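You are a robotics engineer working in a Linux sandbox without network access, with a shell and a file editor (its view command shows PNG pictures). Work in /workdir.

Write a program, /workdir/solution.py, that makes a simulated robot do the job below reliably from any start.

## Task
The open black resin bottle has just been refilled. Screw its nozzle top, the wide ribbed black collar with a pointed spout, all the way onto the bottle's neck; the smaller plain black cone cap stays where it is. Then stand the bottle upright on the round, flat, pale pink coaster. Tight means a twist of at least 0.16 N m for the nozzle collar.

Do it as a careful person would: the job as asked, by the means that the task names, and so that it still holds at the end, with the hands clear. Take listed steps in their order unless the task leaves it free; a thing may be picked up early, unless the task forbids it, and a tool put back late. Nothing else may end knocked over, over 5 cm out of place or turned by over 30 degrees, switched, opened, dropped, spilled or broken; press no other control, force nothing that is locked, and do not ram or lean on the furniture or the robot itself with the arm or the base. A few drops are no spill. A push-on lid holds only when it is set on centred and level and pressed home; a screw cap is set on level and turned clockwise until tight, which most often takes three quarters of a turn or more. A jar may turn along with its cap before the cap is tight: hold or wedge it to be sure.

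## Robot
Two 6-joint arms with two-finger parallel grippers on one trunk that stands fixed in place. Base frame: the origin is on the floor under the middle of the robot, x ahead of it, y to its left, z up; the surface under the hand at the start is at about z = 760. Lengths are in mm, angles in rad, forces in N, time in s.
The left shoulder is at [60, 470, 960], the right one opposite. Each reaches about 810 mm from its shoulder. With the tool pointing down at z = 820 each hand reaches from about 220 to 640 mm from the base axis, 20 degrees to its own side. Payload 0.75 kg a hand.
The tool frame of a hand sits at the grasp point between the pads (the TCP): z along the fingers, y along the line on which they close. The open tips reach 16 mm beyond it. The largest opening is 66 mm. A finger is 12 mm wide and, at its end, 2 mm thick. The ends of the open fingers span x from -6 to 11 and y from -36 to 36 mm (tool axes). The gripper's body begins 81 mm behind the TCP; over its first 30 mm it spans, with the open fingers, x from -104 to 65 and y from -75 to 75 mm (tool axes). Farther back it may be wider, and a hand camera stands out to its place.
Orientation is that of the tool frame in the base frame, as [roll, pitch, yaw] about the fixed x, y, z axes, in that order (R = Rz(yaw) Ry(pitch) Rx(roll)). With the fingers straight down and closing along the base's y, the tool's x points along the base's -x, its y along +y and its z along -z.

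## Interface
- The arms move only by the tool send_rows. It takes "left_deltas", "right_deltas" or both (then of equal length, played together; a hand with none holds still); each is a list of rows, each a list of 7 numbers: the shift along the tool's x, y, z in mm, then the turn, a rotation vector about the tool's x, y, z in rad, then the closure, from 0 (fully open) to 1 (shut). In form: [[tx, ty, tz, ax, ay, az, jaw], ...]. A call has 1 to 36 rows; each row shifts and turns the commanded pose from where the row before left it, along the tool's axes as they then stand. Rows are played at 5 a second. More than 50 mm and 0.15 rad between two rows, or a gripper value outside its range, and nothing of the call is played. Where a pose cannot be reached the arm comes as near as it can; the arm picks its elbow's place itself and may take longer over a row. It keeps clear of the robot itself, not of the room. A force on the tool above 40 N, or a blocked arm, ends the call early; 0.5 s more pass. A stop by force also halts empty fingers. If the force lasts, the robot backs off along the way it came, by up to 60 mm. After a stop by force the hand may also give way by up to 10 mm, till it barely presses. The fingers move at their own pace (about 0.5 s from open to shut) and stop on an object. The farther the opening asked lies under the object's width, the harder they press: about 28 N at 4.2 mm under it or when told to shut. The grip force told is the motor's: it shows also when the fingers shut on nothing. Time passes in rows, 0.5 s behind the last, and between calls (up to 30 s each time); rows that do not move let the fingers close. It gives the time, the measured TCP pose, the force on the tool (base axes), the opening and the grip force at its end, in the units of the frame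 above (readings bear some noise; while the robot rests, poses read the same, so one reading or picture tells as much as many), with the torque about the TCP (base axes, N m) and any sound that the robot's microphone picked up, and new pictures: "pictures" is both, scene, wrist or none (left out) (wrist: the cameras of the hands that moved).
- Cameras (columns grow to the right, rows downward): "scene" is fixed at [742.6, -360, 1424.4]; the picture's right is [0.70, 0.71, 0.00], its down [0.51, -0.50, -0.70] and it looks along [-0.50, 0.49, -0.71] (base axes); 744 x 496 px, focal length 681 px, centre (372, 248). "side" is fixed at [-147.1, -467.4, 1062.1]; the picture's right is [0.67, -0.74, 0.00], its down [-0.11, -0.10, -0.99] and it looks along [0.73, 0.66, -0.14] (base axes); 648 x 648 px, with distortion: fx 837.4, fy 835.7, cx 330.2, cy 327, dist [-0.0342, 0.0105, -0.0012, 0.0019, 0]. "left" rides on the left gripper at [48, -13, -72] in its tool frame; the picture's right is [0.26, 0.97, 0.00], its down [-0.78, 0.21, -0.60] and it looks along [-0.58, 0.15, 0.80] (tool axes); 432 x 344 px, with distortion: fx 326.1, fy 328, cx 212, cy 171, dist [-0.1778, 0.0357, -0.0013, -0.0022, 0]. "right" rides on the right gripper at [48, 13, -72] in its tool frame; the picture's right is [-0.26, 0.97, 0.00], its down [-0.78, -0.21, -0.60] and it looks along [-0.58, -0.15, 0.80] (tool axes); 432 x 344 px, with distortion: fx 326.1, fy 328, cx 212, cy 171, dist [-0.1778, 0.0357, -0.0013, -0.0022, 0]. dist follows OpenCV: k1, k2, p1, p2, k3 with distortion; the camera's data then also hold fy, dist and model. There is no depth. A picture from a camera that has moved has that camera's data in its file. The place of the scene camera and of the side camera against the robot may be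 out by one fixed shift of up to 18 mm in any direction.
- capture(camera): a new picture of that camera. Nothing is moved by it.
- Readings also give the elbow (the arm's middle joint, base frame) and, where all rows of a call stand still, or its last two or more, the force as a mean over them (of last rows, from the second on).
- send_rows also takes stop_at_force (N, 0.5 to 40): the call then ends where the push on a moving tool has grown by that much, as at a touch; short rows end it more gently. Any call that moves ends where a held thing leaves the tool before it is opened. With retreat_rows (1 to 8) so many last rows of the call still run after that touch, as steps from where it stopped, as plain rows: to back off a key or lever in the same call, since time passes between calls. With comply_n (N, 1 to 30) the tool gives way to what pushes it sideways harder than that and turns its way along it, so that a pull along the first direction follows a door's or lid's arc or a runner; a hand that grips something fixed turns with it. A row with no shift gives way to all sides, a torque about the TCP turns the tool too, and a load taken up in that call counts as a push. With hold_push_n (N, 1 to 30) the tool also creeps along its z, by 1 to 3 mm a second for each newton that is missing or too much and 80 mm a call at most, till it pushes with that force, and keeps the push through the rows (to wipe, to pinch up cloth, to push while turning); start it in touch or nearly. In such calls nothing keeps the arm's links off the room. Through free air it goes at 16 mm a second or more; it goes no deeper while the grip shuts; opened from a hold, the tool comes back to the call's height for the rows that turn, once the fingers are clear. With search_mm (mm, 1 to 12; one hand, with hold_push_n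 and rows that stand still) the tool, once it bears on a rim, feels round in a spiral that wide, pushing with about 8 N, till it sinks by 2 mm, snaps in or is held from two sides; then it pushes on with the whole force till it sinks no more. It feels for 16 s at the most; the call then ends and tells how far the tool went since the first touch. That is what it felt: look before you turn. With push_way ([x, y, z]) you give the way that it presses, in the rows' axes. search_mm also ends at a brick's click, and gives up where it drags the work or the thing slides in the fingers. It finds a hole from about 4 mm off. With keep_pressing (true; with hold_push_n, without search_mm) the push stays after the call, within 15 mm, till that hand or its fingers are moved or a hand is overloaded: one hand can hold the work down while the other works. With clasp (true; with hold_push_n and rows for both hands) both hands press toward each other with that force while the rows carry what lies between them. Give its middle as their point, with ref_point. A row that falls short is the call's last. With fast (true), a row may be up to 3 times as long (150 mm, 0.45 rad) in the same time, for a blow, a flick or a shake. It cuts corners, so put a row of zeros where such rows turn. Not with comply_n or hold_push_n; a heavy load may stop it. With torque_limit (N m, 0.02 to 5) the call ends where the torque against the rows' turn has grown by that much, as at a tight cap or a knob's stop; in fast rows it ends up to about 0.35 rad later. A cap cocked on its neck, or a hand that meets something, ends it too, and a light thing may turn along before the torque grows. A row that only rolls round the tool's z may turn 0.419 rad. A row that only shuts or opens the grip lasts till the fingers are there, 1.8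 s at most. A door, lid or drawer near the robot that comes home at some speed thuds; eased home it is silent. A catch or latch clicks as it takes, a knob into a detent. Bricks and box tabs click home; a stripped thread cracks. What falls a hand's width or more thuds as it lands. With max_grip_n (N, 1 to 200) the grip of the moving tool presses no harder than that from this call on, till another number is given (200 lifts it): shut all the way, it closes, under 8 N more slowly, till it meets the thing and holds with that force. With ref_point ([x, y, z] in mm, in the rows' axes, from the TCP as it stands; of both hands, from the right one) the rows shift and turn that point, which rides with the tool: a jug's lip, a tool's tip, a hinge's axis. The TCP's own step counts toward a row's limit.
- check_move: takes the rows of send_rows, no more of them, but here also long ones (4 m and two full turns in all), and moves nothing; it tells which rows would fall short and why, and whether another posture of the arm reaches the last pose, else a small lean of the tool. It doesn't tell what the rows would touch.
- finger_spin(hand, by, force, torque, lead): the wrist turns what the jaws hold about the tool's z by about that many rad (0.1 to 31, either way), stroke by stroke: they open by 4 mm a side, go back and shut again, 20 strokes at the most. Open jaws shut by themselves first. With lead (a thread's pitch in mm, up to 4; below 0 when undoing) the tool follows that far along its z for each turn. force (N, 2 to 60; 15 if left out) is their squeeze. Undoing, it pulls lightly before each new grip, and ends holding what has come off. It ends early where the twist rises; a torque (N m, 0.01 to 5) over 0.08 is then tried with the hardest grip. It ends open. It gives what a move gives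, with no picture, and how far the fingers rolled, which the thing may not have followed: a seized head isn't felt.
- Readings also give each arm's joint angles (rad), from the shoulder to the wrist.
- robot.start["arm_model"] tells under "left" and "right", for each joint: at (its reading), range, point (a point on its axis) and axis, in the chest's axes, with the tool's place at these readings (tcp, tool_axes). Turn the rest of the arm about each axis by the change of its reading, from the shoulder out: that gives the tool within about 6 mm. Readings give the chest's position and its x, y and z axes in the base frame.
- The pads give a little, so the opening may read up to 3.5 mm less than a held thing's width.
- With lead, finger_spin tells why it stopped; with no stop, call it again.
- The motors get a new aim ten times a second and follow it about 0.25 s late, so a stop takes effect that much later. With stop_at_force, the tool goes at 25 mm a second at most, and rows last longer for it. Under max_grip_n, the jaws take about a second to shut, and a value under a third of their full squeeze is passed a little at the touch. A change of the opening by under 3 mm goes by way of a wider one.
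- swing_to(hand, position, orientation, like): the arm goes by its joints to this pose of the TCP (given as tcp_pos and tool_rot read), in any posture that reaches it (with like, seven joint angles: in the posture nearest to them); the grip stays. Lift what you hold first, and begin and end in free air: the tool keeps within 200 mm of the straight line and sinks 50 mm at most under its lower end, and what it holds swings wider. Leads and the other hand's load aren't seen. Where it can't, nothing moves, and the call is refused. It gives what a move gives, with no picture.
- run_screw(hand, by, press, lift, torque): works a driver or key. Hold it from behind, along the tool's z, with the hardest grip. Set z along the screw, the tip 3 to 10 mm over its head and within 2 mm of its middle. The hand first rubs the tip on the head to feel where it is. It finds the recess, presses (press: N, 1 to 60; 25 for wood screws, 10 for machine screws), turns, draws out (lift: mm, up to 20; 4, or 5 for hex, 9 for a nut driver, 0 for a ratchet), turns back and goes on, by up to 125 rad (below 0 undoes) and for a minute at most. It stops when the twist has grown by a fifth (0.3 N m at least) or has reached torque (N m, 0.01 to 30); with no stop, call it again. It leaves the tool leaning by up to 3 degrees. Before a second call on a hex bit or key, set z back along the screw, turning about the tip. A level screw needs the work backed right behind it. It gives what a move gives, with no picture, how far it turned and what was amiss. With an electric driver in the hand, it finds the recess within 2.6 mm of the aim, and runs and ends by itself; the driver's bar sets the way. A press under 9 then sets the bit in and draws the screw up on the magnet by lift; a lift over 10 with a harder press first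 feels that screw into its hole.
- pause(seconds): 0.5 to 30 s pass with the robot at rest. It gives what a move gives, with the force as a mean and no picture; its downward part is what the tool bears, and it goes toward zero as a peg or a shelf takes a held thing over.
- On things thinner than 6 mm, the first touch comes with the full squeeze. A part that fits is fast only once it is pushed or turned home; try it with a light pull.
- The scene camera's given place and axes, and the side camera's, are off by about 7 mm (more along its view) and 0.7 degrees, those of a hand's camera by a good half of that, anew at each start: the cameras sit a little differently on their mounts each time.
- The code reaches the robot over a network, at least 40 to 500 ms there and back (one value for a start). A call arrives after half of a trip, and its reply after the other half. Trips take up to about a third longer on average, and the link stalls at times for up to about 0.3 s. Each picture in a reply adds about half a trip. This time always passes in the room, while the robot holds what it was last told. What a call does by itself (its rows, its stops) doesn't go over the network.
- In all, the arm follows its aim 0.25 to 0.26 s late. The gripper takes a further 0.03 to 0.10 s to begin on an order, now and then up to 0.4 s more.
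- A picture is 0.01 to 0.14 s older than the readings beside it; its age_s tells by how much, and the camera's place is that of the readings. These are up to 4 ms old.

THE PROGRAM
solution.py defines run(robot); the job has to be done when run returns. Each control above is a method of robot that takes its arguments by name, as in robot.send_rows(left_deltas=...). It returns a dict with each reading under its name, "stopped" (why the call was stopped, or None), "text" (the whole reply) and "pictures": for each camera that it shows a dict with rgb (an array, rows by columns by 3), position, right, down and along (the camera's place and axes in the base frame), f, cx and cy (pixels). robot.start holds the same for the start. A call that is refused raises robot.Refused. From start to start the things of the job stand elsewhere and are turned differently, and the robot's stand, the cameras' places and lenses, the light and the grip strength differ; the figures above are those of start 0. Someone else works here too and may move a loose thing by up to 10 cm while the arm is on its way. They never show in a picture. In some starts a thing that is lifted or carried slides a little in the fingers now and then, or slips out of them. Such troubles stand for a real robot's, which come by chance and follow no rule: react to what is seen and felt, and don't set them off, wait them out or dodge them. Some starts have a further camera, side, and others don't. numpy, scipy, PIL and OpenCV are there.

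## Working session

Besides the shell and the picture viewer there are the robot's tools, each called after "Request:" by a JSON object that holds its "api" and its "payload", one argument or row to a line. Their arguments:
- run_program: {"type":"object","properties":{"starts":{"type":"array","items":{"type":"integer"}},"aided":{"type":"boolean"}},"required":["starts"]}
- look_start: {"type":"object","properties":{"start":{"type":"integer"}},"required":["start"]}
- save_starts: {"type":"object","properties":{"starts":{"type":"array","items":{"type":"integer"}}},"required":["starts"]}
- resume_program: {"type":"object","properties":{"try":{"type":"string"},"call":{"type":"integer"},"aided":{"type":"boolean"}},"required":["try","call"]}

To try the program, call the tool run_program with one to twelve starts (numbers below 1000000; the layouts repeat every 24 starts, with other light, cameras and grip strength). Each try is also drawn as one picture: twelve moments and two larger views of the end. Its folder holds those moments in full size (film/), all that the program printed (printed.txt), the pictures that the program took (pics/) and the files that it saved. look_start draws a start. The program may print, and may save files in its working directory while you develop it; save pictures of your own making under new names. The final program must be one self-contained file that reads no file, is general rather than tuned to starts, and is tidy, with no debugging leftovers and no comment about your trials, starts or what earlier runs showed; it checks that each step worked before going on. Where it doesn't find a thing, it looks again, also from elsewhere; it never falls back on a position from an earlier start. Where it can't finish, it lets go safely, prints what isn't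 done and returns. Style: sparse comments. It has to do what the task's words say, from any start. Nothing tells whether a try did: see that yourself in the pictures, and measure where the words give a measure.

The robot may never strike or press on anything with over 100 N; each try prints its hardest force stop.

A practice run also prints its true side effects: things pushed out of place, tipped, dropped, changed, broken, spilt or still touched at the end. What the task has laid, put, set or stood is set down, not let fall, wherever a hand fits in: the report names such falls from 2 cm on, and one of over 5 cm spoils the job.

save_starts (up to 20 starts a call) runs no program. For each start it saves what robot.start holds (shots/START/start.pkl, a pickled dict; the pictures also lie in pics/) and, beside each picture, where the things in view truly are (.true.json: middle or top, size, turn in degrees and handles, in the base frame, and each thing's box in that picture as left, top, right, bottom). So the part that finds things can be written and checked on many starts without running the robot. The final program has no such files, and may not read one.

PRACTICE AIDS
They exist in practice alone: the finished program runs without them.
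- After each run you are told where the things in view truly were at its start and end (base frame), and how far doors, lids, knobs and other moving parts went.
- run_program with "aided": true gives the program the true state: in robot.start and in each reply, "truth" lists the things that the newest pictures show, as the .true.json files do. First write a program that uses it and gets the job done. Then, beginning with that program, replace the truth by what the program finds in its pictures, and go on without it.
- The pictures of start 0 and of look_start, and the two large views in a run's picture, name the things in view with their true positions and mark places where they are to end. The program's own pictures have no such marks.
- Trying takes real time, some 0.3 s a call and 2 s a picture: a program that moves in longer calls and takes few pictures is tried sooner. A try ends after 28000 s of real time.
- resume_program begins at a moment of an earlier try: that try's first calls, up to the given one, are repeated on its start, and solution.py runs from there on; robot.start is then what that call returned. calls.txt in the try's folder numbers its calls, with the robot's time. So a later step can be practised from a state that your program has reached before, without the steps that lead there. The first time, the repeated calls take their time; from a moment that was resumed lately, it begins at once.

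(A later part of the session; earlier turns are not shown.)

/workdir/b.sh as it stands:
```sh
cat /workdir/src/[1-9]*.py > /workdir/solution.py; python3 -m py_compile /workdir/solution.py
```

Request:
{"api": "run_program", "payload": {
  "starts": [24007,48008,72009,96010,120012,144013]
}}

```text
start 24007: the program ran to its end; ended at 334 s after 174 calls; force stops 0; side effects: none; picture: runs/027_start24007/film.png
truly, at the start (base frame, mm): resin bottle middle [377.0, -74.0, 811.0], turned 64.0 degrees; resin coaster middle [484.0, 180.0, 763.0], turned -104.0 degrees; nozzle collar middle [500.0, -170.0, 794.0], turned -90.0 degrees; torch button middle [622.0, -385.0, 773.0], slid to -0.0 (shut 0.0, open 2.0); flower earring middle [588.0, -18.0, 769.0], turned -90.0 degrees; pointed cap middle [670.0, -165.0, 784.0], turned -90.0 degrees; finished ring middle [665.0, -257.0, 765.0], turned -70.0 degrees; trinket dish middle [665.0, -275.0, 767.0], turned -90.0 degrees; finished ring middle [664.0, -292.0, 765.0], turned -10.0 degrees; round silicone mould middle [586.0, 0.0, 765.0], turned -90.0 degrees; flower earring middle [591.0, 18.0, 769.0], turned -90.0 degrees; curing torch middle [670.0, -385.0, 773.0], turned 0.0 degrees; agate palette middle [593.0, 81.0, 763.0], turned -90.0 degrees
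truly, at the end (base frame, mm): resin bottle middle [481.0, 180.0, 817.0], turned 79.0 degrees; resin coaster middle [484.0, 180.0, 763.0], turned -104.0 degrees; nozzle collar middle [481.0, 180.0, 888.0], turned 31.0 degrees; torch button middle [622.0, -385.0, 773.0], slid to -0.0 (shut 0.0, open 2.0); pressed sprig middle [638.0, 406.0, 763.0], turned -84.0 degrees; flower dish middle [655.0, 295.0, 767.0], turned -90.0 degrees; pink flower case lid middle [649.0, 405.0, 775.0], turned to -0.0 degrees (shut 0.0, open 125.0); agate palette middle [593.0, 81.0, 763.0], turned -90.0 degrees; pink flower case middle [650.0, 405.0, 767.0], turned -90.0 degrees; tweezer leaf middle [661.0, 226.0, 764.0], turned to -0.0 degrees (shut 0.0, open 5.0); finished ring middle [664.0, -292.0, 765.0], turned -10.0 degrees
truly, parts that move: torch button slides from 0 (shut) to 2 (open) mm: -0 at the start, -0 to -0 on the way, -0 at the end; pink flower case lid turns from 0 (shut) to 125 (open) degrees: -0 at the start, -0 to -0 on the way, -0 at the end; tweezer leaf turns from 0 (shut) to 5 (open) degrees: -0 at the start, -0 to -0 on the way, -0 at the end; white flower case lid turns from 0 (shut) to 125 (open) degrees: -0 at the start, -0 to -0 on the way, -0 at the end
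The nozzle top is tight and the bottle stands on the coaster.

start 48008: the program ran to its end; ended at 471 s after 269 calls; force stops 0; side effects: none; picture: runs/027_start48008/film.png
truly, at the start (base frame, mm): resin bottle middle [354.0, 49.0, 811.0], turned 70.0 degrees; resin coaster middle [513.0, 230.0, 763.0], turned -45.0 degrees; nozzle collar middle [500.0, -70.0, 794.0], turned -90.0 degrees; agate palette middle [626.0, 181.0, 763.0], turned -90.0 degrees; tweezers middle [670.0, 322.0, 764.0], turned 7.0 degrees; tweezer leaf middle [661.0, 326.0, 764.0], turned to -0.0 degrees (shut 0.0, open 5.0); flower earring middle [624.0, 118.0, 769.0], turned -90.0 degrees; flower dish middle [655.0, 395.0, 767.0], turned -90.0 degrees; round silicone mould middle [619.0, 100.0, 765.0], turned -90.0 degrees; flower earring middle [621.0, 82.0, 769.0], turned -90.0 degrees; pink flower case lid middle [649.0, 505.0, 775.0], turned to -0.0 degrees (shut 0.0, open 125.0); pink flower case middle [650.0, 505.0, 767.0], turned -90.0 degrees; pointed cap middle [670.0, -65.0, 784.0], turned -90.0 degrees; torch button middle [622.0, -285.0, 773.0], slid to -0.0 (shut 0.0, open 2.0); finished ring middle [665.0, -157.0, 765.0], turned -70.0 degrees; trinket dish middle [665.0, -175.0, 767.0], turned -90.0 degrees
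truly, at the end (base frame, mm): resin bottle middle [513.0, 232.0, 817.0], turned 77.0 degrees; resin coaster middle [513.0, 230.0, 763.0], turned -45.0 degrees; nozzle collar middle [513.0, 232.0, 888.0], turned 98.0 degrees; torch button middle [622.0, -285.0, 773.0], slid to -0.0 (shut 0.0, open 2.0); agate palette middle [626.0, 181.0, 763.0], turned -90.0 degrees; curing torch middle [670.0, -285.0, 773.0], turned 0.0 degrees; tweezer leaf middle [661.0, 326.0, 764.0], turned to -0.0 degrees (shut 0.0, open 5.0); tweezers middle [670.0, 322.0, 764.0], turned 7.0 degrees
truly, parts that move: tweezer leaf turns from 0 (shut) to 5 (open) degrees: -0 at the start, -0 to -0 on the way, -0 at the end; pink flower case lid turns from 0 (shut) to 125 (open) degrees: -0 at the start, -0 to -0 on the way, -0 at the end; torch button slides from 0 (shut) to 2 (open) mm: -0 at the start, -0 to -0 on the way, -0 at the end; heat gun switch slides from 0 (shut) to 10 (open) mm: -0 at the start, -0 to -0 on the way, -0 at the end; white flower case lid turns from 0 (shut) to 125 (open) degrees: -0 at the start, -0 to -0 on the way, -0 at the end
The nozzle top is tight and the bottle stands on the coaster.

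start 72009: the program ran to its end; ended at 428 s after 199 calls; force stops 0; side effects: none; picture: runs/027_start72009/film.png
truly, at the start (base frame, mm): resin bottle middle [385.0, 21.0, 811.0], turned 48.0 degrees; resin coaster middle [375.0, 138.0, 763.0], turned 122.0 degrees; flower earring middle [522.0, 68.0, 769.0], turned -90.0 degrees; agate palette middle [524.0, 131.0, 763.0], turned -90.0 degrees; round silicone mould middle [517.0, 50.0, 765.0], turned -90.0 degrees; flower earring middle [519.0, 32.0, 769.0], turned -90.0 degrees; nozzle collar middle [450.0, -120.0, 794.0], turned -90.0 degrees; tweezers middle [620.0, 272.0, 764.0], turned 7.0 degrees; tweezer leaf middle [611.0, 276.0, 764.0], turned to -0.0 degrees (shut 0.0, open 5.0)
truly, at the end (base frame, mm): resin bottle middle [374.0, 137.0, 817.0], turned 62.0 degrees; resin coaster middle [375.0, 138.0, 763.0], turned 122.0 degrees; nozzle collar middle [374.0, 137.0, 888.0], turned 27.0 degrees; torch button middle [572.0, -335.0, 773.0], slid to -0.0 (shut 0.0, open 2.0); agate palette middle [524.0, 131.0, 763.0], turned -90.0 degrees; flower dish middle [605.0, 345.0, 767.0], turned -90.0 degrees; tweezer leaf middle [611.0, 276.0, 764.0], turned to -0.0 degrees (shut 0.0, open 5.0); tweezers middle [620.0, 272.0, 764.0], turned 7.0 degrees; curing torch middle [620.0, -335.0, 773.0], turned 0.0 degrees; flower earring middle [522.0, 68.0, 769.0], turned -90.0 degrees; finished ring middle [614.0, -242.0, 765.0], turned -10.0 degrees; pressed sprig middle [588.0, 456.0, 763.0], turned -84.0 degrees; trinket dish middle [615.0, -225.0, 767.0], turned -90.0 degrees; pink flower case lid middle [599.0, 455.0, 775.0], turned to -0.0 degrees (shut 0.0, open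 125.0); finished ring middle [615.0, -207.0, 765.0], turned -70.0 degrees; round silicone mould middle [517.0, 50.0, 765.0], turned -90.0 degrees
truly, parts that move: tweezer leaf turns from 0 (shut) to 5 (open) degrees: -0 at the start, -0 to -0 on the way, -0 at the end; torch button slides from 0 (shut) to 2 (open) mm: -0 at the start, -0 to -0 on the way, -0 at the end; pink flower case lid turns from 0 (shut) to 125 (open) degrees: -0 at the start, -0 to -0 on the way, -0 at the end; heat gun switch slides from 0 (shut) to 10 (open) mm: -0 at the start, -0 to -0 on the way, -0 at the end
The nozzle top is tight and the bottle stands on the coaster.

start 96010: the program ran to its end; ended at 389 s after 209 calls; force stops 0; side effects: none; picture: runs/027_start96010/film.png
truly, at the start (base frame, mm): resin bottle middle [357.0, 14.0, 811.0], turned 138.0 degrees; resin coaster middle [407.0, 156.0, 763.0], turned 177.0 degrees; nozzle collar middle [450.0, -120.0, 794.0], turned -90.0 degrees; flower earring middle [573.0, 68.0, 769.0], turned -90.0 degrees; round silicone mould middle [568.0, 50.0, 765.0], turned -90.0 degrees; flower earring middle [570.0, 32.0, 769.0], turned -90.0 degrees; agate palette middle [575.0, 131.0, 763.0], turned -90.0 degrees
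truly, at the end (base frame, mm): resin bottle middle [405.0, 156.0, 817.0], turned 151.0 degrees; resin coaster middle [407.0, 156.0, 763.0], turned 177.0 degrees; nozzle collar middle [405.0, 156.0, 888.0], turned 94.0 degrees; torch button middle [572.0, -335.0, 773.0], slid to -0.0 (shut 0.0, open 2.0); flower dish middle [605.0, 345.0, 767.0], turned -90.0 degrees; tweezer leaf middle [611.0, 276.0, 764.0], turned to -0.0 degrees (shut 0.0, open 5.0); tweezers middle [620.0, 272.0, 764.0], turned 7.0 degrees; curing torch middle [620.0, -335.0, 773.0], turned 0.0 degrees; finished ring middle [614.0, -242.0, 765.0], turned -10.0 degrees; agate palette middle [575.0, 131.0, 763.0], turned -90.0 degrees; trinket dish middle [615.0, -225.0, 767.0], turned -90.0 degrees; pink flower case lid middle [599.0, 455.0, 775.0], turned to -0.0 degrees (shut 0.0, open 125.0); finished ring middle [615.0, -207.0, 765.0], turned -70.0 degrees; pink flower case middle [600.0, 455.0, 767.0], turned -90.0 degrees; flower earring middle [573.0, 68.0, 769.0], turned -90.0 degrees; pointed cap middle [620.0, -115.0, 784.0], turned -90.0 degrees
truly, parts that move: torch button slides from 0 (shut) to 2 (open) mm: -0 at the start, -0 to -0 on the way, -0 at the end; tweezer leaf turns from 0 (shut) to 5 (open) degrees: -0 at the start, -0 to -0 on the way, -0 at the end; pink flower case lid turns from 0 (shut) to 125 (open) degrees: -0 at the start, -0 to -0 on the way, -0 at the end
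The nozzle top is tight and the bottle stands on the coaster.

start 120012: the program ran to its end; ended at 296 s after 153 calls; force stops 0; side effects: none; picture: runs/027_start120012/film.png
truly, at the start (base frame, mm): resin bottle middle [364.0, 1.0, 811.0], turned 105.0 degrees; resin coaster middle [442.0, 146.0, 763.0], turned -59.0 degrees; nozzle collar middle [450.0, -170.0, 794.0], turned -90.0 degrees; agate palette middle [555.0, 81.0, 763.0], turned -90.0 degrees; flower earring middle [553.0, 18.0, 769.0], turned -90.0 degrees; round silicone mould middle [548.0, 0.0, 765.0], turned -90.0 degrees; flower earring middle [550.0, -18.0, 769.0], turned -90.0 degrees; pointed cap middle [620.0, -165.0, 784.0], turned -90.0 degrees; tweezers middle [620.0, 222.0, 764.0], turned 7.0 degrees; tweezer leaf middle [611.0, 226.0, 764.0], turned to -0.0 degrees (shut 0.0, open 5.0); finished ring middle [615.0, -257.0, 765.0], turned -70.0 degrees; trinket dish middle [615.0, -275.0, 767.0], turned -90.0 degrees; finished ring middle [614.0, -292.0, 765.0], turned -10.0 degrees; flower dish middle [605.0, 295.0, 767.0], turned -90.0 degrees; torch button middle [572.0, -385.0, 773.0], slid to -0.0 (shut 0.0, open 2.0); curing torch middle [620.0, -385.0, 773.0], turned 0.0 degrees
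truly, at the end (base frame, mm): resin bottle middle [440.0, 145.0, 817.0], turned 121.0 degrees; resin coaster middle [442.0, 146.0, 763.0], turned -59.0 degrees; nozzle collar middle [440.0, 145.0, 888.0], turned 37.0 degrees; torch button middle [572.0, -385.0, 773.0], slid to -0.0 (shut 0.0, open 2.0); flower dish middle [605.0, 295.0, 767.0], turned -90.0 degrees; pressed sprig middle [588.0, 406.0, 763.0], turned -84.0 degrees; pink flower case lid middle [599.0, 405.0, 775.0], turned to -0.0 degrees (shut 0.0, open 125.0); finished ring middle [614.0, -292.0, 765.0], turned -10.0 degrees; trinket dish middle [615.0, -275.0, 767.0], turned -90.0 degrees; finished ring middle [615.0, -257.0, 765.0], turned -70.0 degrees; pink flower case middle [600.0, 405.0, 767.0], turned -90.0 degrees; tweezer leaf middle [611.0, 226.0, 764.0], turned to -0.0 degrees (shut 0.0, open 5.0); tweezers middle [620.0, 222.0, 764.0], turned 7.0 degrees; curing torch middle [620.0, -385.0, 773.0], turned 0.0 degrees; pressed sprig middle [611.0, 404.0, 763.0], turned 96.0 degrees; agate palette middle [555.0, 81.0, 763.0], turned -90.0 degrees
truly, parts that move: tweezer leaf turns from 0 (shut) to 5 (open) degrees: -0 at the start, -0 to -0 on the way, -0 at the end; torch button slides from 0 (shut) to 2 (open) mm: -0 at the start, -0 to -0 on the way, -0 at the end; pink flower case lid turns from 0 (shut) to 125 (open) degrees: -0 at the start, -0 to -0 on the way, -0 at the end
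The nozzle top is tight and the bottle stands on the coaster.

start 144013: the program ran to its end; ended at 403 s after 204 calls; force stops 0; side effects: none; picture: runs/027_start144013/film.png
truly, at the start (base frame, mm): resin bottle middle [444.0, 32.0, 811.0], turned -116.0 degrees; resin coaster middle [464.0, 160.0, 763.0], turned 88.0 degrees; nozzle collar middle [450.0, -120.0, 794.0], turned -90.0 degrees; flower earring middle [558.0, 32.0, 769.0], turned -90.0 degrees; pointed cap middle [620.0, -115.0, 784.0], turned -90.0 degrees; round silicone mould middle [556.0, 50.0, 765.0], turned -90.0 degrees; agate palette middle [563.0, 131.0, 763.0], turned -90.0 degrees; flower earring middle [561.0, 68.0, 769.0], turned -90.0 degrees; finished ring middle [615.0, -207.0, 765.0], turned -70.0 degrees; trinket dish middle [615.0, -225.0, 767.0], turned -90.0 degrees; finished ring middle [614.0, -242.0, 765.0], turned -10.0 degrees; tweezers middle [620.0, 272.0, 764.0], turned 7.0 degrees; tweezer leaf middle [611.0, 276.0, 764.0], turned to -0.0 degrees (shut 0.0, open 5.0); torch button middle [572.0, -335.0, 773.0], slid to -0.0 (shut 0.0, open 2.0); flower dish middle [605.0, 345.0, 767.0], turned -90.0 degrees; curing torch middle [620.0, -335.0, 773.0], turned 0.0 degrees
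truly, at the end (base frame, mm): resin bottle middle [463.0, 160.0, 817.0], turned -114.0 degrees; resin coaster middle [464.0, 160.0, 763.0], turned 88.0 degrees; nozzle collar middle [463.0, 160.0, 888.0], turned -21.0 degrees; torch button middle [572.0, -335.0, 773.0], slid to -0.0 (shut 0.0, open 2.0); flower dish middle [605.0, 345.0, 767.0], turned -90.0 degrees; agate palette middle [563.0, 131.0, 763.0], turned -90.0 degrees; tweezer leaf middle [611.0, 276.0, 764.0], turned to -0.0 degrees (shut 0.0, open 5.0); tweezers middle [620.0, 272.0, 764.0], turned 7.0 degrees; curing torch middle [620.0, -335.0, 773.0], turned 0.0 degrees; finished ring middle [614.0, -242.0, 765.0], turned -10.0 degrees; trinket dish middle [615.0, -225.0, 767.0], turned -90.0 degrees; finished ring middle [615.0, -207.0, 765.0], turned -70.0 degrees; pink flower case lid middle [599.0, 455.0, 775.0], turned to -0.0 degrees (shut 0.0, open 125.0); pink flower case middle [600.0, 455.0, 767.0], turned -90.0 degrees; flower earring middle [561.0, 68.0, 769.0], turned -90.0 degrees; pointed cap middle [620.0, -115.0, 784.0], turned -90.0 degrees
truly, parts that move: tweezer leaf turns from 0 (shut) to 5 (open) degrees: -0 at the start, -0 to -0 on the way, -0 at the end; torch button slides from 0 (shut) to 2 (open) mm: -0 at the start, -0 to -0 on the way, -0 at the end; pink flower case lid turns from 0 (shut) to 125 (open) degrees: -0 at the start, -0 to -0 on the way, -0 at the end
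The nozzle top is tight and the bottle stands on the coaster.
```

Request:
{"api": "run_program", "payload": {
  "starts": [731438,58287,902776,316481,447716,683302]
}}

```text
start 731438: the program ran to its end; ended at 345 s after 200 calls; force stops 0; side effects: none; picture: runs/028_start731438/film.png
truly, at the start (base frame, mm): resin bottle middle [410.0, 31.0, 811.0], turned -92.0 degrees; resin coaster middle [426.0, 170.0, 763.0], turned -96.0 degrees; nozzle collar middle [400.0, -170.0, 794.0], turned -90.0 degrees; flower earring middle [535.0, -18.0, 769.0], turned -90.0 degrees; round silicone mould middle [533.0, 0.0, 765.0], turned -90.0 degrees; pointed cap middle [570.0, -165.0, 784.0], turned -90.0 degrees; flower earring middle [538.0, 18.0, 769.0], turned -90.0 degrees; agate palette middle [541.0, 81.0, 763.0], turned -90.0 degrees; finished ring middle [565.0, -257.0, 765.0], turned -70.0 degrees; trinket dish middle [565.0, -275.0, 767.0], turned -90.0 degrees; finished ring middle [564.0, -292.0, 765.0], turned -10.0 degrees; mixing cup middle [670.0, -235.0, 780.0], turned -90.0 degrees; curing torch middle [570.0, -385.0, 773.0], turned 0.0 degrees; tweezers middle [570.0, 222.0, 764.0], turned 7.0 degrees; tweezer leaf middle [561.0, 226.0, 764.0], turned to -0.0 degrees (shut 0.0, open 5.0)
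truly, at the end (base frame, mm): resin bottle middle [425.0, 169.0, 817.0], turned -79.0 degrees; resin coaster middle [426.0, 170.0, 763.0], turned -96.0 degrees; nozzle collar middle [425.0, 169.0, 888.0], turned 33.0 degrees; torch button middle [522.0, -385.0, 773.0], slid to -0.0 (shut 0.0, open 2.0); flower dish middle [555.0, 295.0, 767.0], turned -90.0 degrees; pressed sprig middle [538.0, 406.0, 763.0], turned -84.0 degrees; pink flower case lid middle [549.0, 405.0, 775.0], turned to -0.0 degrees (shut 0.0, open 125.0); finished ring middle [564.0, -292.0, 765.0], turned -10.0 degrees; trinket dish middle [565.0, -275.0, 767.0], turned -90.0 degrees; finished ring middle [565.0, -257.0, 765.0], turned -70.0 degrees; tweezer leaf middle [561.0, 226.0, 764.0], turned to -0.0 degrees (shut 0.0, open 5.0); pink flower case middle [550.0, 405.0, 767.0], turned -90.0 degrees; tweezers middle [570.0, 222.0, 764.0], turned 7.0 degrees; curing torch middle [570.0, -385.0, 773.0], turned 0.0 degrees; pressed sprig middle [561.0, 404.0, 763.0], turned 96.0 degrees; pointed cap middle [570.0, -165.0, 784.0], turned -90.0 degrees
truly, parts that move: tweezer leaf turns from 0 (shut) to 5 (open) degrees: -0 at the start, -0 to -0 on the way, -0 at the end; pink flower case lid turns from 0 (shut) to 125 (open) degrees: -0 at the start, -0 to -0 on the way, -0 at the end; torch button slides from 0 (shut) to 2 (open) mm: -0 at the start, -0 to -0 on the way, -0 at the end; white flower case lid turns from 0 (shut) to 125 (open) degrees: -0 at the start, -0 to -0 on the way, -0 at the end
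The nozzle top is tight and the bottle stands on the coaster.

start 58287: the program ran to its end; ended at 406 s after 205 calls; force stops 0; side effects: none; picture: runs/028_start58287/film.png
truly, at the start (base frame, mm): resin bottle middle [465.0, -47.0, 811.0], turned 177.0 degrees; resin coaster middle [555.0, 151.0, 763.0], turned -92.0 degrees; nozzle collar middle [500.0, -170.0, 794.0], turned -90.0 degrees; tweezers middle [670.0, 222.0, 764.0], turned 7.0 degrees; tweezer leaf middle [661.0, 226.0, 764.0], turned to -0.0 degrees (shut 0.0, open 5.0); agate palette middle [707.0, 81.0, 763.0], turned -90.0 degrees; flower earring middle [705.0, 18.0, 769.0], turned -90.0 degrees; flower dish middle [655.0, 295.0, 767.0], turned -90.0 degrees; round silicone mould middle [700.0, 0.0, 765.0], turned -90.0 degrees; flower earring middle [702.0, -18.0, 769.0], turned -90.0 degrees
truly, at the end (base frame, mm): resin bottle middle [553.0, 150.0, 817.0], turned -163.0 degrees; resin coaster middle [555.0, 151.0, 763.0], turned -92.0 degrees; nozzle collar middle [553.0, 150.0, 888.0], turned 46.0 degrees; torch button middle [622.0, -385.0, 773.0], slid to -0.0 (shut 0.0, open 2.0); pressed sprig middle [638.0, 406.0, 763.0], turned -84.0 degrees; flower dish middle [655.0, 295.0, 767.0], turned -90.0 degrees; pink flower case lid middle [649.0, 405.0, 775.0], turned to -0.0 degrees (shut 0.0, open 125.0)
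truly, parts that move: tweezer leaf turns from 0 (shut) to 5 (open) degrees: -0 at the start, -0 to -0 on the way, -0 at the end; torch button slides from 0 (shut) to 2 (open) mm: -0 at the start, -0 to -0 on the way, -0 at the end; pink flower case lid turns from 0 (shut) to 125 (open) degrees: -0 at the start, -0 to -0 on the way, -0 at the end
The nozzle top is tight and the bottle stands on the coaster.

start 902776: the program ran to its end; ended at 312 s after 159 calls; force stops 0; side effects: none; picture: runs/028_start902776/film.png
truly, at the start (base frame, mm): resin bottle middle [347.0, -39.0, 811.0], turned -123.0 degrees; resin coaster middle [369.0, 153.0, 763.0], turned 166.0 degrees; nozzle collar middle [450.0, -120.0, 794.0], turned -90.0 degrees
truly, at the end (base frame, mm): resin bottle middle [367.0, 153.0, 817.0], turned -115.0 degrees; resin coaster middle [369.0, 153.0, 763.0], turned 166.0 degrees; nozzle collar middle [367.0, 153.0, 888.0], turned 69.0 degrees; torch button middle [572.0, -335.0, 773.0], slid to -0.0 (shut 0.0, open 2.0); flower dish middle [605.0, 345.0, 767.0], turned -90.0 degrees; tweezer leaf middle [611.0, 276.0, 764.0], turned to -0.0 degrees (shut 0.0, open 5.0); tweezers middle [620.0, 272.0, 764.0], turned 7.0 degrees; curing torch middle [620.0, -335.0, 773.0], turned 0.0 degrees; finished ring middle [615.0, -242.0, 765.0], turned -10.0 degrees; trinket dish middle [615.0, -225.0, 767.0], turned -90.0 degrees; pressed sprig middle [588.0, 456.0, 763.0], turned -84.0 degrees; finished ring middle [615.0, -207.0, 765.0], turned -70.0 degrees; pink flower case lid middle [599.0, 455.0, 775.0], turned to -0.0 degrees (shut 0.0, open 125.0); pink flower case middle [600.0, 455.0, 767.0], turned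 -90.0 degrees; pressed sprig middle [611.0, 454.0, 763.0], turned 96.0 degrees; pointed cap middle [620.0, -115.0, 784.0], turned -90.0 degrees
truly, parts that move: torch button slides from 0 (shut) to 2 (open) mm: -0 at the start, -0 to -0 on the way, -0 at the end; tweezer leaf turns from 0 (shut) to 5 (open) degrees: -0 at the start, -0 to -0 on the way, -0 at the end; pink flower case lid turns from 0 (shut) to 125 (open) degrees: -0 at the start, -0 to -0 on the way, -0 at the end; heat gun switch slides from 0 (shut) to 10 (open) mm: -0 at the start, -0 to -0 on the way, -0 at the end
The nozzle top is tight and the bottle stands on the coaster.

start 316481: the program ran to its end; ended at 429 s after 239 calls; force stops 0; side effects: none; picture: runs/028_start316481/film.png
truly, at the start (base frame, mm): resin bottle middle [367.0, -40.0, 811.0], turned 163.0 degrees; resin coaster middle [406.0, 157.0, 763.0], turned -91.0 degrees; nozzle collar middle [500.0, -70.0, 794.0], turned -90.0 degrees; flower earring middle [592.0, 82.0, 769.0], turned -90.0 degrees; round silicone mould middle [590.0, 100.0, 765.0], turned -90.0 degrees; flower earring middle [595.0, 118.0, 769.0], turned -90.0 degrees; agate palette middle [597.0, 182.0, 763.0], turned -90.0 degrees; torch button middle [622.0, -285.0, 773.0], slid to -0.0 (shut 0.0, open 2.0); pointed cap middle [670.0, -65.0, 784.0], turned -90.0 degrees; finished ring middle [665.0, -157.0, 765.0], turned -70.0 degrees; trinket dish middle [665.0, -175.0, 767.0], turned -90.0 degrees; finished ring middle [665.0, -192.0, 765.0], turned -10.0 degrees; tweezers middle [670.0, 322.0, 764.0], turned 7.0 degrees; tweezer leaf middle [661.0, 326.0, 764.0], turned to -0.0 degrees (shut 0.0, open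 5.0)
truly, at the end (base frame, mm): resin bottle middle [405.0, 158.0, 817.0], turned 178.0 degrees; resin coaster middle [406.0, 157.0, 763.0], turned -91.0 degrees; nozzle collar middle [405.0, 158.0, 888.0], turned 57.0 degrees; torch button middle [622.0, -285.0, 773.0], slid to -0.0 (shut 0.0, open 2.0); agate palette middle [597.0, 182.0, 763.0], turned -90.0 degrees; flower earring middle [595.0, 118.0, 769.0], turned -90.0 degrees; round silicone mould middle [590.0, 100.0, 765.0], turned -90.0 degrees; tweezer leaf middle [661.0, 326.0, 764.0], turned to -0.0 degrees (shut 0.0, open 5.0); tweezers middle [670.0, 322.0, 764.0], turned 7.0 degrees; flower earring middle [592.0, 82.0, 769.0], turned -90.0 degrees; curing torch middle [670.0, -285.0, 773.0], turned 0.0 degrees; flower dish middle [655.0, 395.0, 767.0], turned -90.0 degrees
truly, parts that move: torch button slides from 0 (shut) to 2 (open) mm: -0 at the start, -0 to -0 on the way, -0 at the end; tweezer leaf turns from 0 (shut) to 5 (open) degrees: -0 at the start, -0 to -0 on the way, -0 at the end; heat gun switch slides from 0 (shut) to 10 (open) mm: -0 at the start, -0 to -0 on the way, -0 at the end; pink flower case lid turns from 0 (shut) to 125 (open) degrees: -0 at the start, -0 to -0 on the way, -0 at the end
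Letting go, as the right hand has no way to the nozzle top's place.
The nozzle top is tight and the bottle stands on the coaster.

start 447716: the program ran to its end; ended at 481 s after 237 calls; force stops 0; side effects: none; picture: runs/028_start447716/film.png
truly, at the start (base frame, mm): resin bottle middle [353.0, -54.0, 811.0], turned -133.0 degrees; resin coaster middle [369.0, 167.0, 763.0], turned -109.0 degrees; nozzle collar middle [400.0, -120.0, 794.0], turned -90.0 degrees; flower earring middle [494.0, 68.0, 769.0], turned -90.0 degrees; round silicone mould middle [489.0, 50.0, 765.0], turned -90.0 degrees; flower earring middle [491.0, 32.0, 769.0], turned -90.0 degrees; agate palette middle [496.0, 131.0, 763.0], turned -90.0 degrees; torch button middle [522.0, -335.0, 773.0], slid to -0.0 (shut 0.0, open 2.0); finished ring middle [565.0, -207.0, 765.0], turned -70.0 degrees; trinket dish middle [565.0, -225.0, 767.0], turned -90.0 degrees; finished ring middle [564.0, -242.0, 765.0], turned -10.0 degrees; pointed cap middle [570.0, -115.0, 784.0], turned -90.0 degrees; curing torch middle [570.0, -335.0, 773.0], turned 0.0 degrees; tweezers middle [570.0, 272.0, 764.0], turned 7.0 degrees; tweezer leaf middle [561.0, 276.0, 764.0], turned to -0.0 degrees (shut 0.0, open 5.0); mixing cup middle [670.0, -185.0, 780.0], turned -90.0 degrees
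truly, at the end (base frame, mm): resin bottle middle [368.0, 166.0, 817.0], turned -112.0 degrees; resin coaster middle [369.0, 167.0, 763.0], turned -109.0 degrees; nozzle collar middle [368.0, 166.0, 888.0], turned -85.0 degrees; torch button middle [522.0, -335.0, 773.0], slid to -0.0 (shut 0.0, open 2.0); dried floret middle [542.0, 336.0, 764.0], turned -90.0 degrees; dried floret middle [541.0, 350.0, 764.0], turned -90.0 degrees; dried floret middle [554.0, 329.0, 764.0], turned -90.0 degrees; agate palette middle [496.0, 131.0, 763.0], turned -90.0 degrees; dried floret middle [554.0, 343.0, 764.0], turned -90.0 degrees; flower dish middle [555.0, 345.0, 767.0], turned -90.0 degrees; tweezer leaf middle [561.0, 276.0, 764.0], turned to -0.0 degrees (shut 0.0, open 5.0); curing torch middle [570.0, -335.0, 773.0], turned 0.0 degrees; tweezers middle [570.0, 272.0, 764.0], turned 7.0 degrees; dried floret middle [556.0, 361.0, 764.0], turned -90.0 degrees; finished ring middle [564.0, -242.0, 765.0], turned -10.0 degrees; dried floret middle [569.0, 351.0, 764.0], turned -90.0 degrees
truly, parts that move: torch button slides from 0 (shut) to 2 (open) mm: -0 at the start, -0 to -0 on the way, -0 at the end; tweezer leaf turns from 0 (shut) to 5 (open) degrees: -0 at the start, -0 to -0 on the way, -0 at the end; heat gun switch slides from 0 (shut) to 10 (open) mm: -0 at the start, -0 to -0 on the way, -0 at the end
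Letting go, as the right hand has no way to the nozzle top's place.
The nozzle top is tight and the bottle stands on the coaster.

start 683302: the program ran to its end; ended at 634 s after 312 calls; force stops 0; side effects: none; picture: runs/028_start683302/film.png
truly, at the start (base frame, mm): resin bottle middle [415.0, -46.0, 811.0], turned -122.0 degrees; resin coaster middle [351.0, 145.0, 763.0], turned 50.0 degrees; nozzle collar middle [450.0, -120.0, 794.0], turned -90.0 degrees; flower earring middle [522.0, 68.0, 769.0], turned -90.0 degrees; flower earring middle [519.0, 32.0, 769.0], turned -90.0 degrees; round silicone mould middle [517.0, 50.0, 765.0], turned -90.0 degrees; agate palette middle [524.0, 131.0, 763.0], turned -90.0 degrees; pointed cap middle [620.0, -115.0, 784.0], turned -90.0 degrees; torch button middle [572.0, -335.0, 773.0], slid to -0.0 (shut 0.0, open 2.0); finished ring middle [615.0, -207.0, 765.0], turned -70.0 degrees; trinket dish middle [615.0, -225.0, 767.0], turned -90.0 degrees; finished ring middle [614.0, -242.0, 765.0], turned -10.0 degrees; curing torch middle [620.0, -335.0, 773.0], turned 0.0 degrees
truly, at the end (base frame, mm): resin bottle middle [349.0, 144.0, 817.0], turned -116.0 degrees; resin coaster middle [351.0, 145.0, 763.0], turned 50.0 degrees; nozzle collar middle [349.0, 144.0, 888.0], turned -81.0 degrees; torch button middle [572.0, -335.0, 773.0], slid to -0.0 (shut 0.0, open 2.0); agate palette middle [524.0, 131.0, 763.0], turned -90.0 degrees; flower dish middle [605.0, 345.0, 767.0], turned -90.0 degrees; tweezer leaf middle [611.0, 276.0, 764.0], turned to -0.0 degrees (shut 0.0, open 5.0); curing torch middle [620.0, -335.0, 773.0], turned 0.0 degrees; tweezers middle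 [620.0, 272.0, 764.0], turned 7.0 degrees; finished ring middle [614.0, -242.0, 765.0], turned -10.0 degrees; flower earring middle [522.0, 68.0, 769.0], turned -90.0 degrees; trinket dish middle [615.0, -225.0, 767.0], turned -90.0 degrees; pressed sprig middle [588.0, 456.0, 763.0], turned -84.0 degrees; finished ring middle [615.0, -207.0, 765.0], turned -70.0 degrees; pink flower case lid middle [599.0, 455.0, 775.0], turned to -0.0 degrees (shut 0.0, open 125.0); round silicone mould middle [517.0, 50.0, 765.0], turned -90.0 degrees
truly, parts that move: torch button slides from 0 (shut) to 2 (open) mm: -0 at the start, -0 to -0 on the way, -0 at the end; tweezer leaf turns from 0 (shut) to 5 (open) degrees: -0 at the start, -0 to -0 on the way, -0 at the end; pink flower case lid turns from 0 (shut) to 125 (open) degrees: -0 at the start, -0 to -0 on the way, -0 at the end; heat gun switch slides from 0 (shut) to 10 (open) mm: -0 at the start, -0 to -0 on the way, -0 at the end
Letting go, as the right hand has no way to the nozzle top's place.
Letting go, as the right hand has no way to the nozzle top's place.
Letting go, as the right hand has no way to the nozzle top's place.
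The nozzle top is tight and the bottle stands on the coaster.
```

```bash
cd /workdir && sh b.sh
```

```text
(no output)
```

Request:
{"api": "run_program", "payload": {
  "starts": [316481,447716,683302],
  "aided": true
}}

```text
start 316481: the program ran to its end; ended at 371 s after 206 calls; force stops 0; side effects: none; picture: runs/029_start316481/film.png
truly, at the start (base frame, mm): resin bottle middle [367.0, -40.0, 811.0], turned 163.0 degrees; resin coaster middle [406.0, 157.0, 763.0], turned -91.0 degrees; nozzle collar middle [500.0, -70.0, 794.0], turned -90.0 degrees; flower earring middle [592.0, 82.0, 769.0], turned -90.0 degrees; round silicone mould middle [590.0, 100.0, 765.0], turned -90.0 degrees; flower earring middle [595.0, 118.0, 769.0], turned -90.0 degrees; agate palette middle [597.0, 182.0, 763.0], turned -90.0 degrees; torch button middle [622.0, -285.0, 773.0], slid to -0.0 (shut 0.0, open 2.0); pointed cap middle [670.0, -65.0, 784.0], turned -90.0 degrees; finished ring middle [665.0, -157.0, 765.0], turned -70.0 degrees; trinket dish middle [665.0, -175.0, 767.0], turned -90.0 degrees; finished ring middle [665.0, -192.0, 765.0], turned -10.0 degrees; tweezers middle [670.0, 322.0, 764.0], turned 7.0 degrees; tweezer leaf middle [661.0, 326.0, 764.0], turned to -0.0 degrees (shut 0.0, open 5.0)
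truly, at the end (base frame, mm): resin bottle middle [404.0, 158.0, 817.0], turned -180.0 degrees; resin coaster middle [406.0, 157.0, 763.0], turned -91.0 degrees; nozzle collar middle [404.0, 158.0, 888.0], turned 59.0 degrees; torch button middle [622.0, -285.0, 773.0], slid to -0.0 (shut 0.0, open 2.0); agate palette middle [597.0, 182.0, 763.0], turned -90.0 degrees; flower earring middle [595.0, 118.0, 769.0], turned -90.0 degrees; round silicone mould middle [590.0, 100.0, 765.0], turned -90.0 degrees; tweezer leaf middle [661.0, 326.0, 764.0], turned to -0.0 degrees (shut 0.0, open 5.0); tweezers middle [670.0, 322.0, 764.0], turned 7.0 degrees; flower earring middle [592.0, 82.0, 769.0], turned -90.0 degrees; curing torch middle [670.0, -285.0, 773.0], turned 0.0 degrees; flower dish middle [655.0, 395.0, 767.0], turned -90.0 degrees
truly, parts that move: torch button slides from 0 (shut) to 2 (open) mm: -0 at the start, -0 to -0 on the way, -0 at the end; tweezer leaf turns from 0 (shut) to 5 (open) degrees: -0 at the start, -0 to -0 on the way, -0 at the end; heat gun switch slides from 0 (shut) to 10 (open) mm: -0 at the start, -0 to -0 on the way, -0 at the end; pink flower case lid turns from 0 (shut) to 125 (open) degrees: -0 at the start, -0 to -0 on the way, -0 at the end
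#104 seat [0.78 0.11 0.97]
#134 TIGHT after 1.51 turns [0.17 0.33 0.33]
#149 off centre 202.6415640621123
#206 off centre 2.9125226680620697
The nozzle top is tight and the bottle stands on the coaster.
calls 206 real 539 cpu 98

start 447716: the program ran to its end; ended at 391 s after 196 calls; force stops 0; side effects: none; picture: runs/029_start447716/film.png
truly, at the start (base frame, mm): resin bottle middle [353.0, -54.0, 811.0], turned -133.0 degrees; resin coaster middle [369.0, 167.0, 763.0], turned -109.0 degrees; nozzle collar middle [400.0, -120.0, 794.0], turned -90.0 degrees; flower earring middle [494.0, 68.0, 769.0], turned -90.0 degrees; round silicone mould middle [489.0, 50.0, 765.0], turned -90.0 degrees; flower earring middle [491.0, 32.0, 769.0], turned -90.0 degrees; agate palette middle [496.0, 131.0, 763.0], turned -90.0 degrees; torch button middle [522.0, -335.0, 773.0], slid to -0.0 (shut 0.0, open 2.0); finished ring middle [565.0, -207.0, 765.0], turned -70.0 degrees; trinket dish middle [565.0, -225.0, 767.0], turned -90.0 degrees; finished ring middle [564.0, -242.0, 765.0], turned -10.0 degrees; pointed cap middle [570.0, -115.0, 784.0], turned -90.0 degrees; curing torch middle [570.0, -335.0, 773.0], turned 0.0 degrees; tweezers middle [570.0, 272.0, 764.0], turned 7.0 degrees; tweezer leaf middle [561.0, 276.0, 764.0], turned to -0.0 degrees (shut 0.0, open 5.0); mixing cup middle [670.0, -185.0, 780.0], turned -90.0 degrees
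truly, at the end (base frame, mm): resin bottle middle [367.0, 166.0, 817.0], turned -124.0 degrees; resin coaster middle [369.0, 167.0, 763.0], turned -109.0 degrees; nozzle collar middle [367.0, 166.0, 888.0], turned -93.0 degrees; torch button middle [522.0, -335.0, 773.0], slid to -0.0 (shut 0.0, open 2.0); dried floret middle [542.0, 336.0, 764.0], turned -90.0 degrees; dried floret middle [541.0, 350.0, 764.0], turned -90.0 degrees; dried floret middle [554.0, 329.0, 764.0], turned -90.0 degrees; agate palette middle [496.0, 131.0, 763.0], turned -90.0 degrees; dried floret middle [554.0, 343.0, 764.0], turned -90.0 degrees; flower dish middle [555.0, 345.0, 767.0], turned -90.0 degrees; tweezer leaf middle [561.0, 276.0, 764.0], turned to -0.0 degrees (shut 0.0, open 5.0); tweezers middle [570.0, 272.0, 764.0], turned 7.0 degrees; curing torch middle [570.0, -335.0, 773.0], turned 0.0 degrees; dried floret middle [556.0, 361.0, 764.0], turned -90.0 degrees; finished ring middle [564.0, -242.0, 765.0], turned -10.0 degrees; dried floret middle [569.0, 351.0, 764.0], turned -90.0 degrees
truly, parts that move: torch button slides from 0 (shut) to 2 (open) mm: -0 at the start, -0 to -0 on the way, -0 at the end; tweezer leaf turns from 0 (shut) to 5 (open) degrees: -0 at the start, -0 to -0 on the way, -0 at the end; heat gun switch slides from 0 (shut) to 10 (open) mm: -0 at the start, -0 to -0 on the way, -0 at the end
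#97 seat [-0.12  0.07  0.64]
#126 TIGHT after 1.52 turns [0.28 0.42 0.42]
#141 off centre 221.8990399529915
#196 off centre 2.0133420829801016
The nozzle top is tight and the bottle stands on the coaster.
calls 196 real 576 cpu 113

start 683302: the program ran to its end; ended at 479 s after 239 calls; force stops 0; side effects: none; picture: runs/029_start683302/film.png
truly, at the start (base frame, mm): resin bottle middle [415.0, -46.0, 811.0], turned -122.0 degrees; resin coaster middle [351.0, 145.0, 763.0], turned 50.0 degrees; nozzle collar middle [450.0, -120.0, 794.0], turned -90.0 degrees; flower earring middle [522.0, 68.0, 769.0], turned -90.0 degrees; flower earring middle [519.0, 32.0, 769.0], turned -90.0 degrees; round silicone mould middle [517.0, 50.0, 765.0], turned -90.0 degrees; agate palette middle [524.0, 131.0, 763.0], turned -90.0 degrees; pointed cap middle [620.0, -115.0, 784.0], turned -90.0 degrees; torch button middle [572.0, -335.0, 773.0], slid to -0.0 (shut 0.0, open 2.0); finished ring middle [615.0, -207.0, 765.0], turned -70.0 degrees; trinket dish middle [615.0, -225.0, 767.0], turned -90.0 degrees; finished ring middle [614.0, -242.0, 765.0], turned -10.0 degrees; curing torch middle [620.0, -335.0, 773.0], turned 0.0 degrees
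truly, at the end (base frame, mm): resin bottle middle [348.0, 146.0, 817.0], turned -119.0 degrees; resin coaster middle [351.0, 145.0, 763.0], turned 50.0 degrees; nozzle collar middle [348.0, 146.0, 888.0], turned -73.0 degrees; torch button middle [572.0, -335.0, 773.0], slid to -0.0 (shut 0.0, open 2.0); agate palette middle [524.0, 131.0, 763.0], turned -90.0 degrees; flower dish middle [605.0, 345.0, 767.0], turned -90.0 degrees; curing torch middle [620.0, -335.0, 773.0], turned 0.0 degrees; tweezer leaf middle [611.0, 276.0, 764.0], turned to -0.0 degrees (shut 0.0, open 5.0); tweezers middle [620.0, 272.0, 764.0], turned 7.0 degrees; finished ring middle [614.0, -242.0, 765.0], turned -10.0 degrees; flower earring middle [522.0, 68.0, 769.0], turned -90.0 degrees; trinket dish middle [615.0, -225.0, 767.0], turned -90.0 degrees; finished ring middle [615.0, -207.0, 765.0], turned -70.0 degrees; pressed sprig middle [588.0, 456.0, 763.0], turned -84.0 degrees; pink flower case lid middle [599.0, 455.0, 775.0], turned to -0.0 degrees (shut 0.0, open 125.0); round silicone mould middle [517.0, 50.0, 765.0], turned -90.0 degrees
truly, parts that move: torch button slides from 0 (shut) to 2 (open) mm: -0 at the start, -0 to -0 on the way, -0 at the end; tweezer leaf turns from 0 (shut) to 5 (open) degrees: -0 at the start, -0 to -0 on the way, -0 at the end; pink flower case lid turns from 0 (shut) to 125 (open) degrees: -0 at the start, -0 to -0 on the way, -0 at the end; heat gun switch slides from 0 (shut) to 10 (open) mm: -0 at the start, -0 to -0 on the way, -0 at the end
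Letting go, as the right hand has no way to the nozzle top's place.
#138 seat [ 0.56  0.36 -1.7 ]
#168 TIGHT after 1.51 turns [0.25 0.29 0.33]
#183 off centre 201.99679239630134
#239 off centre 3.527839835971373
The nozzle top is tight and the bottle stands on the coaster.
calls 239 real 660 cpu 114
```

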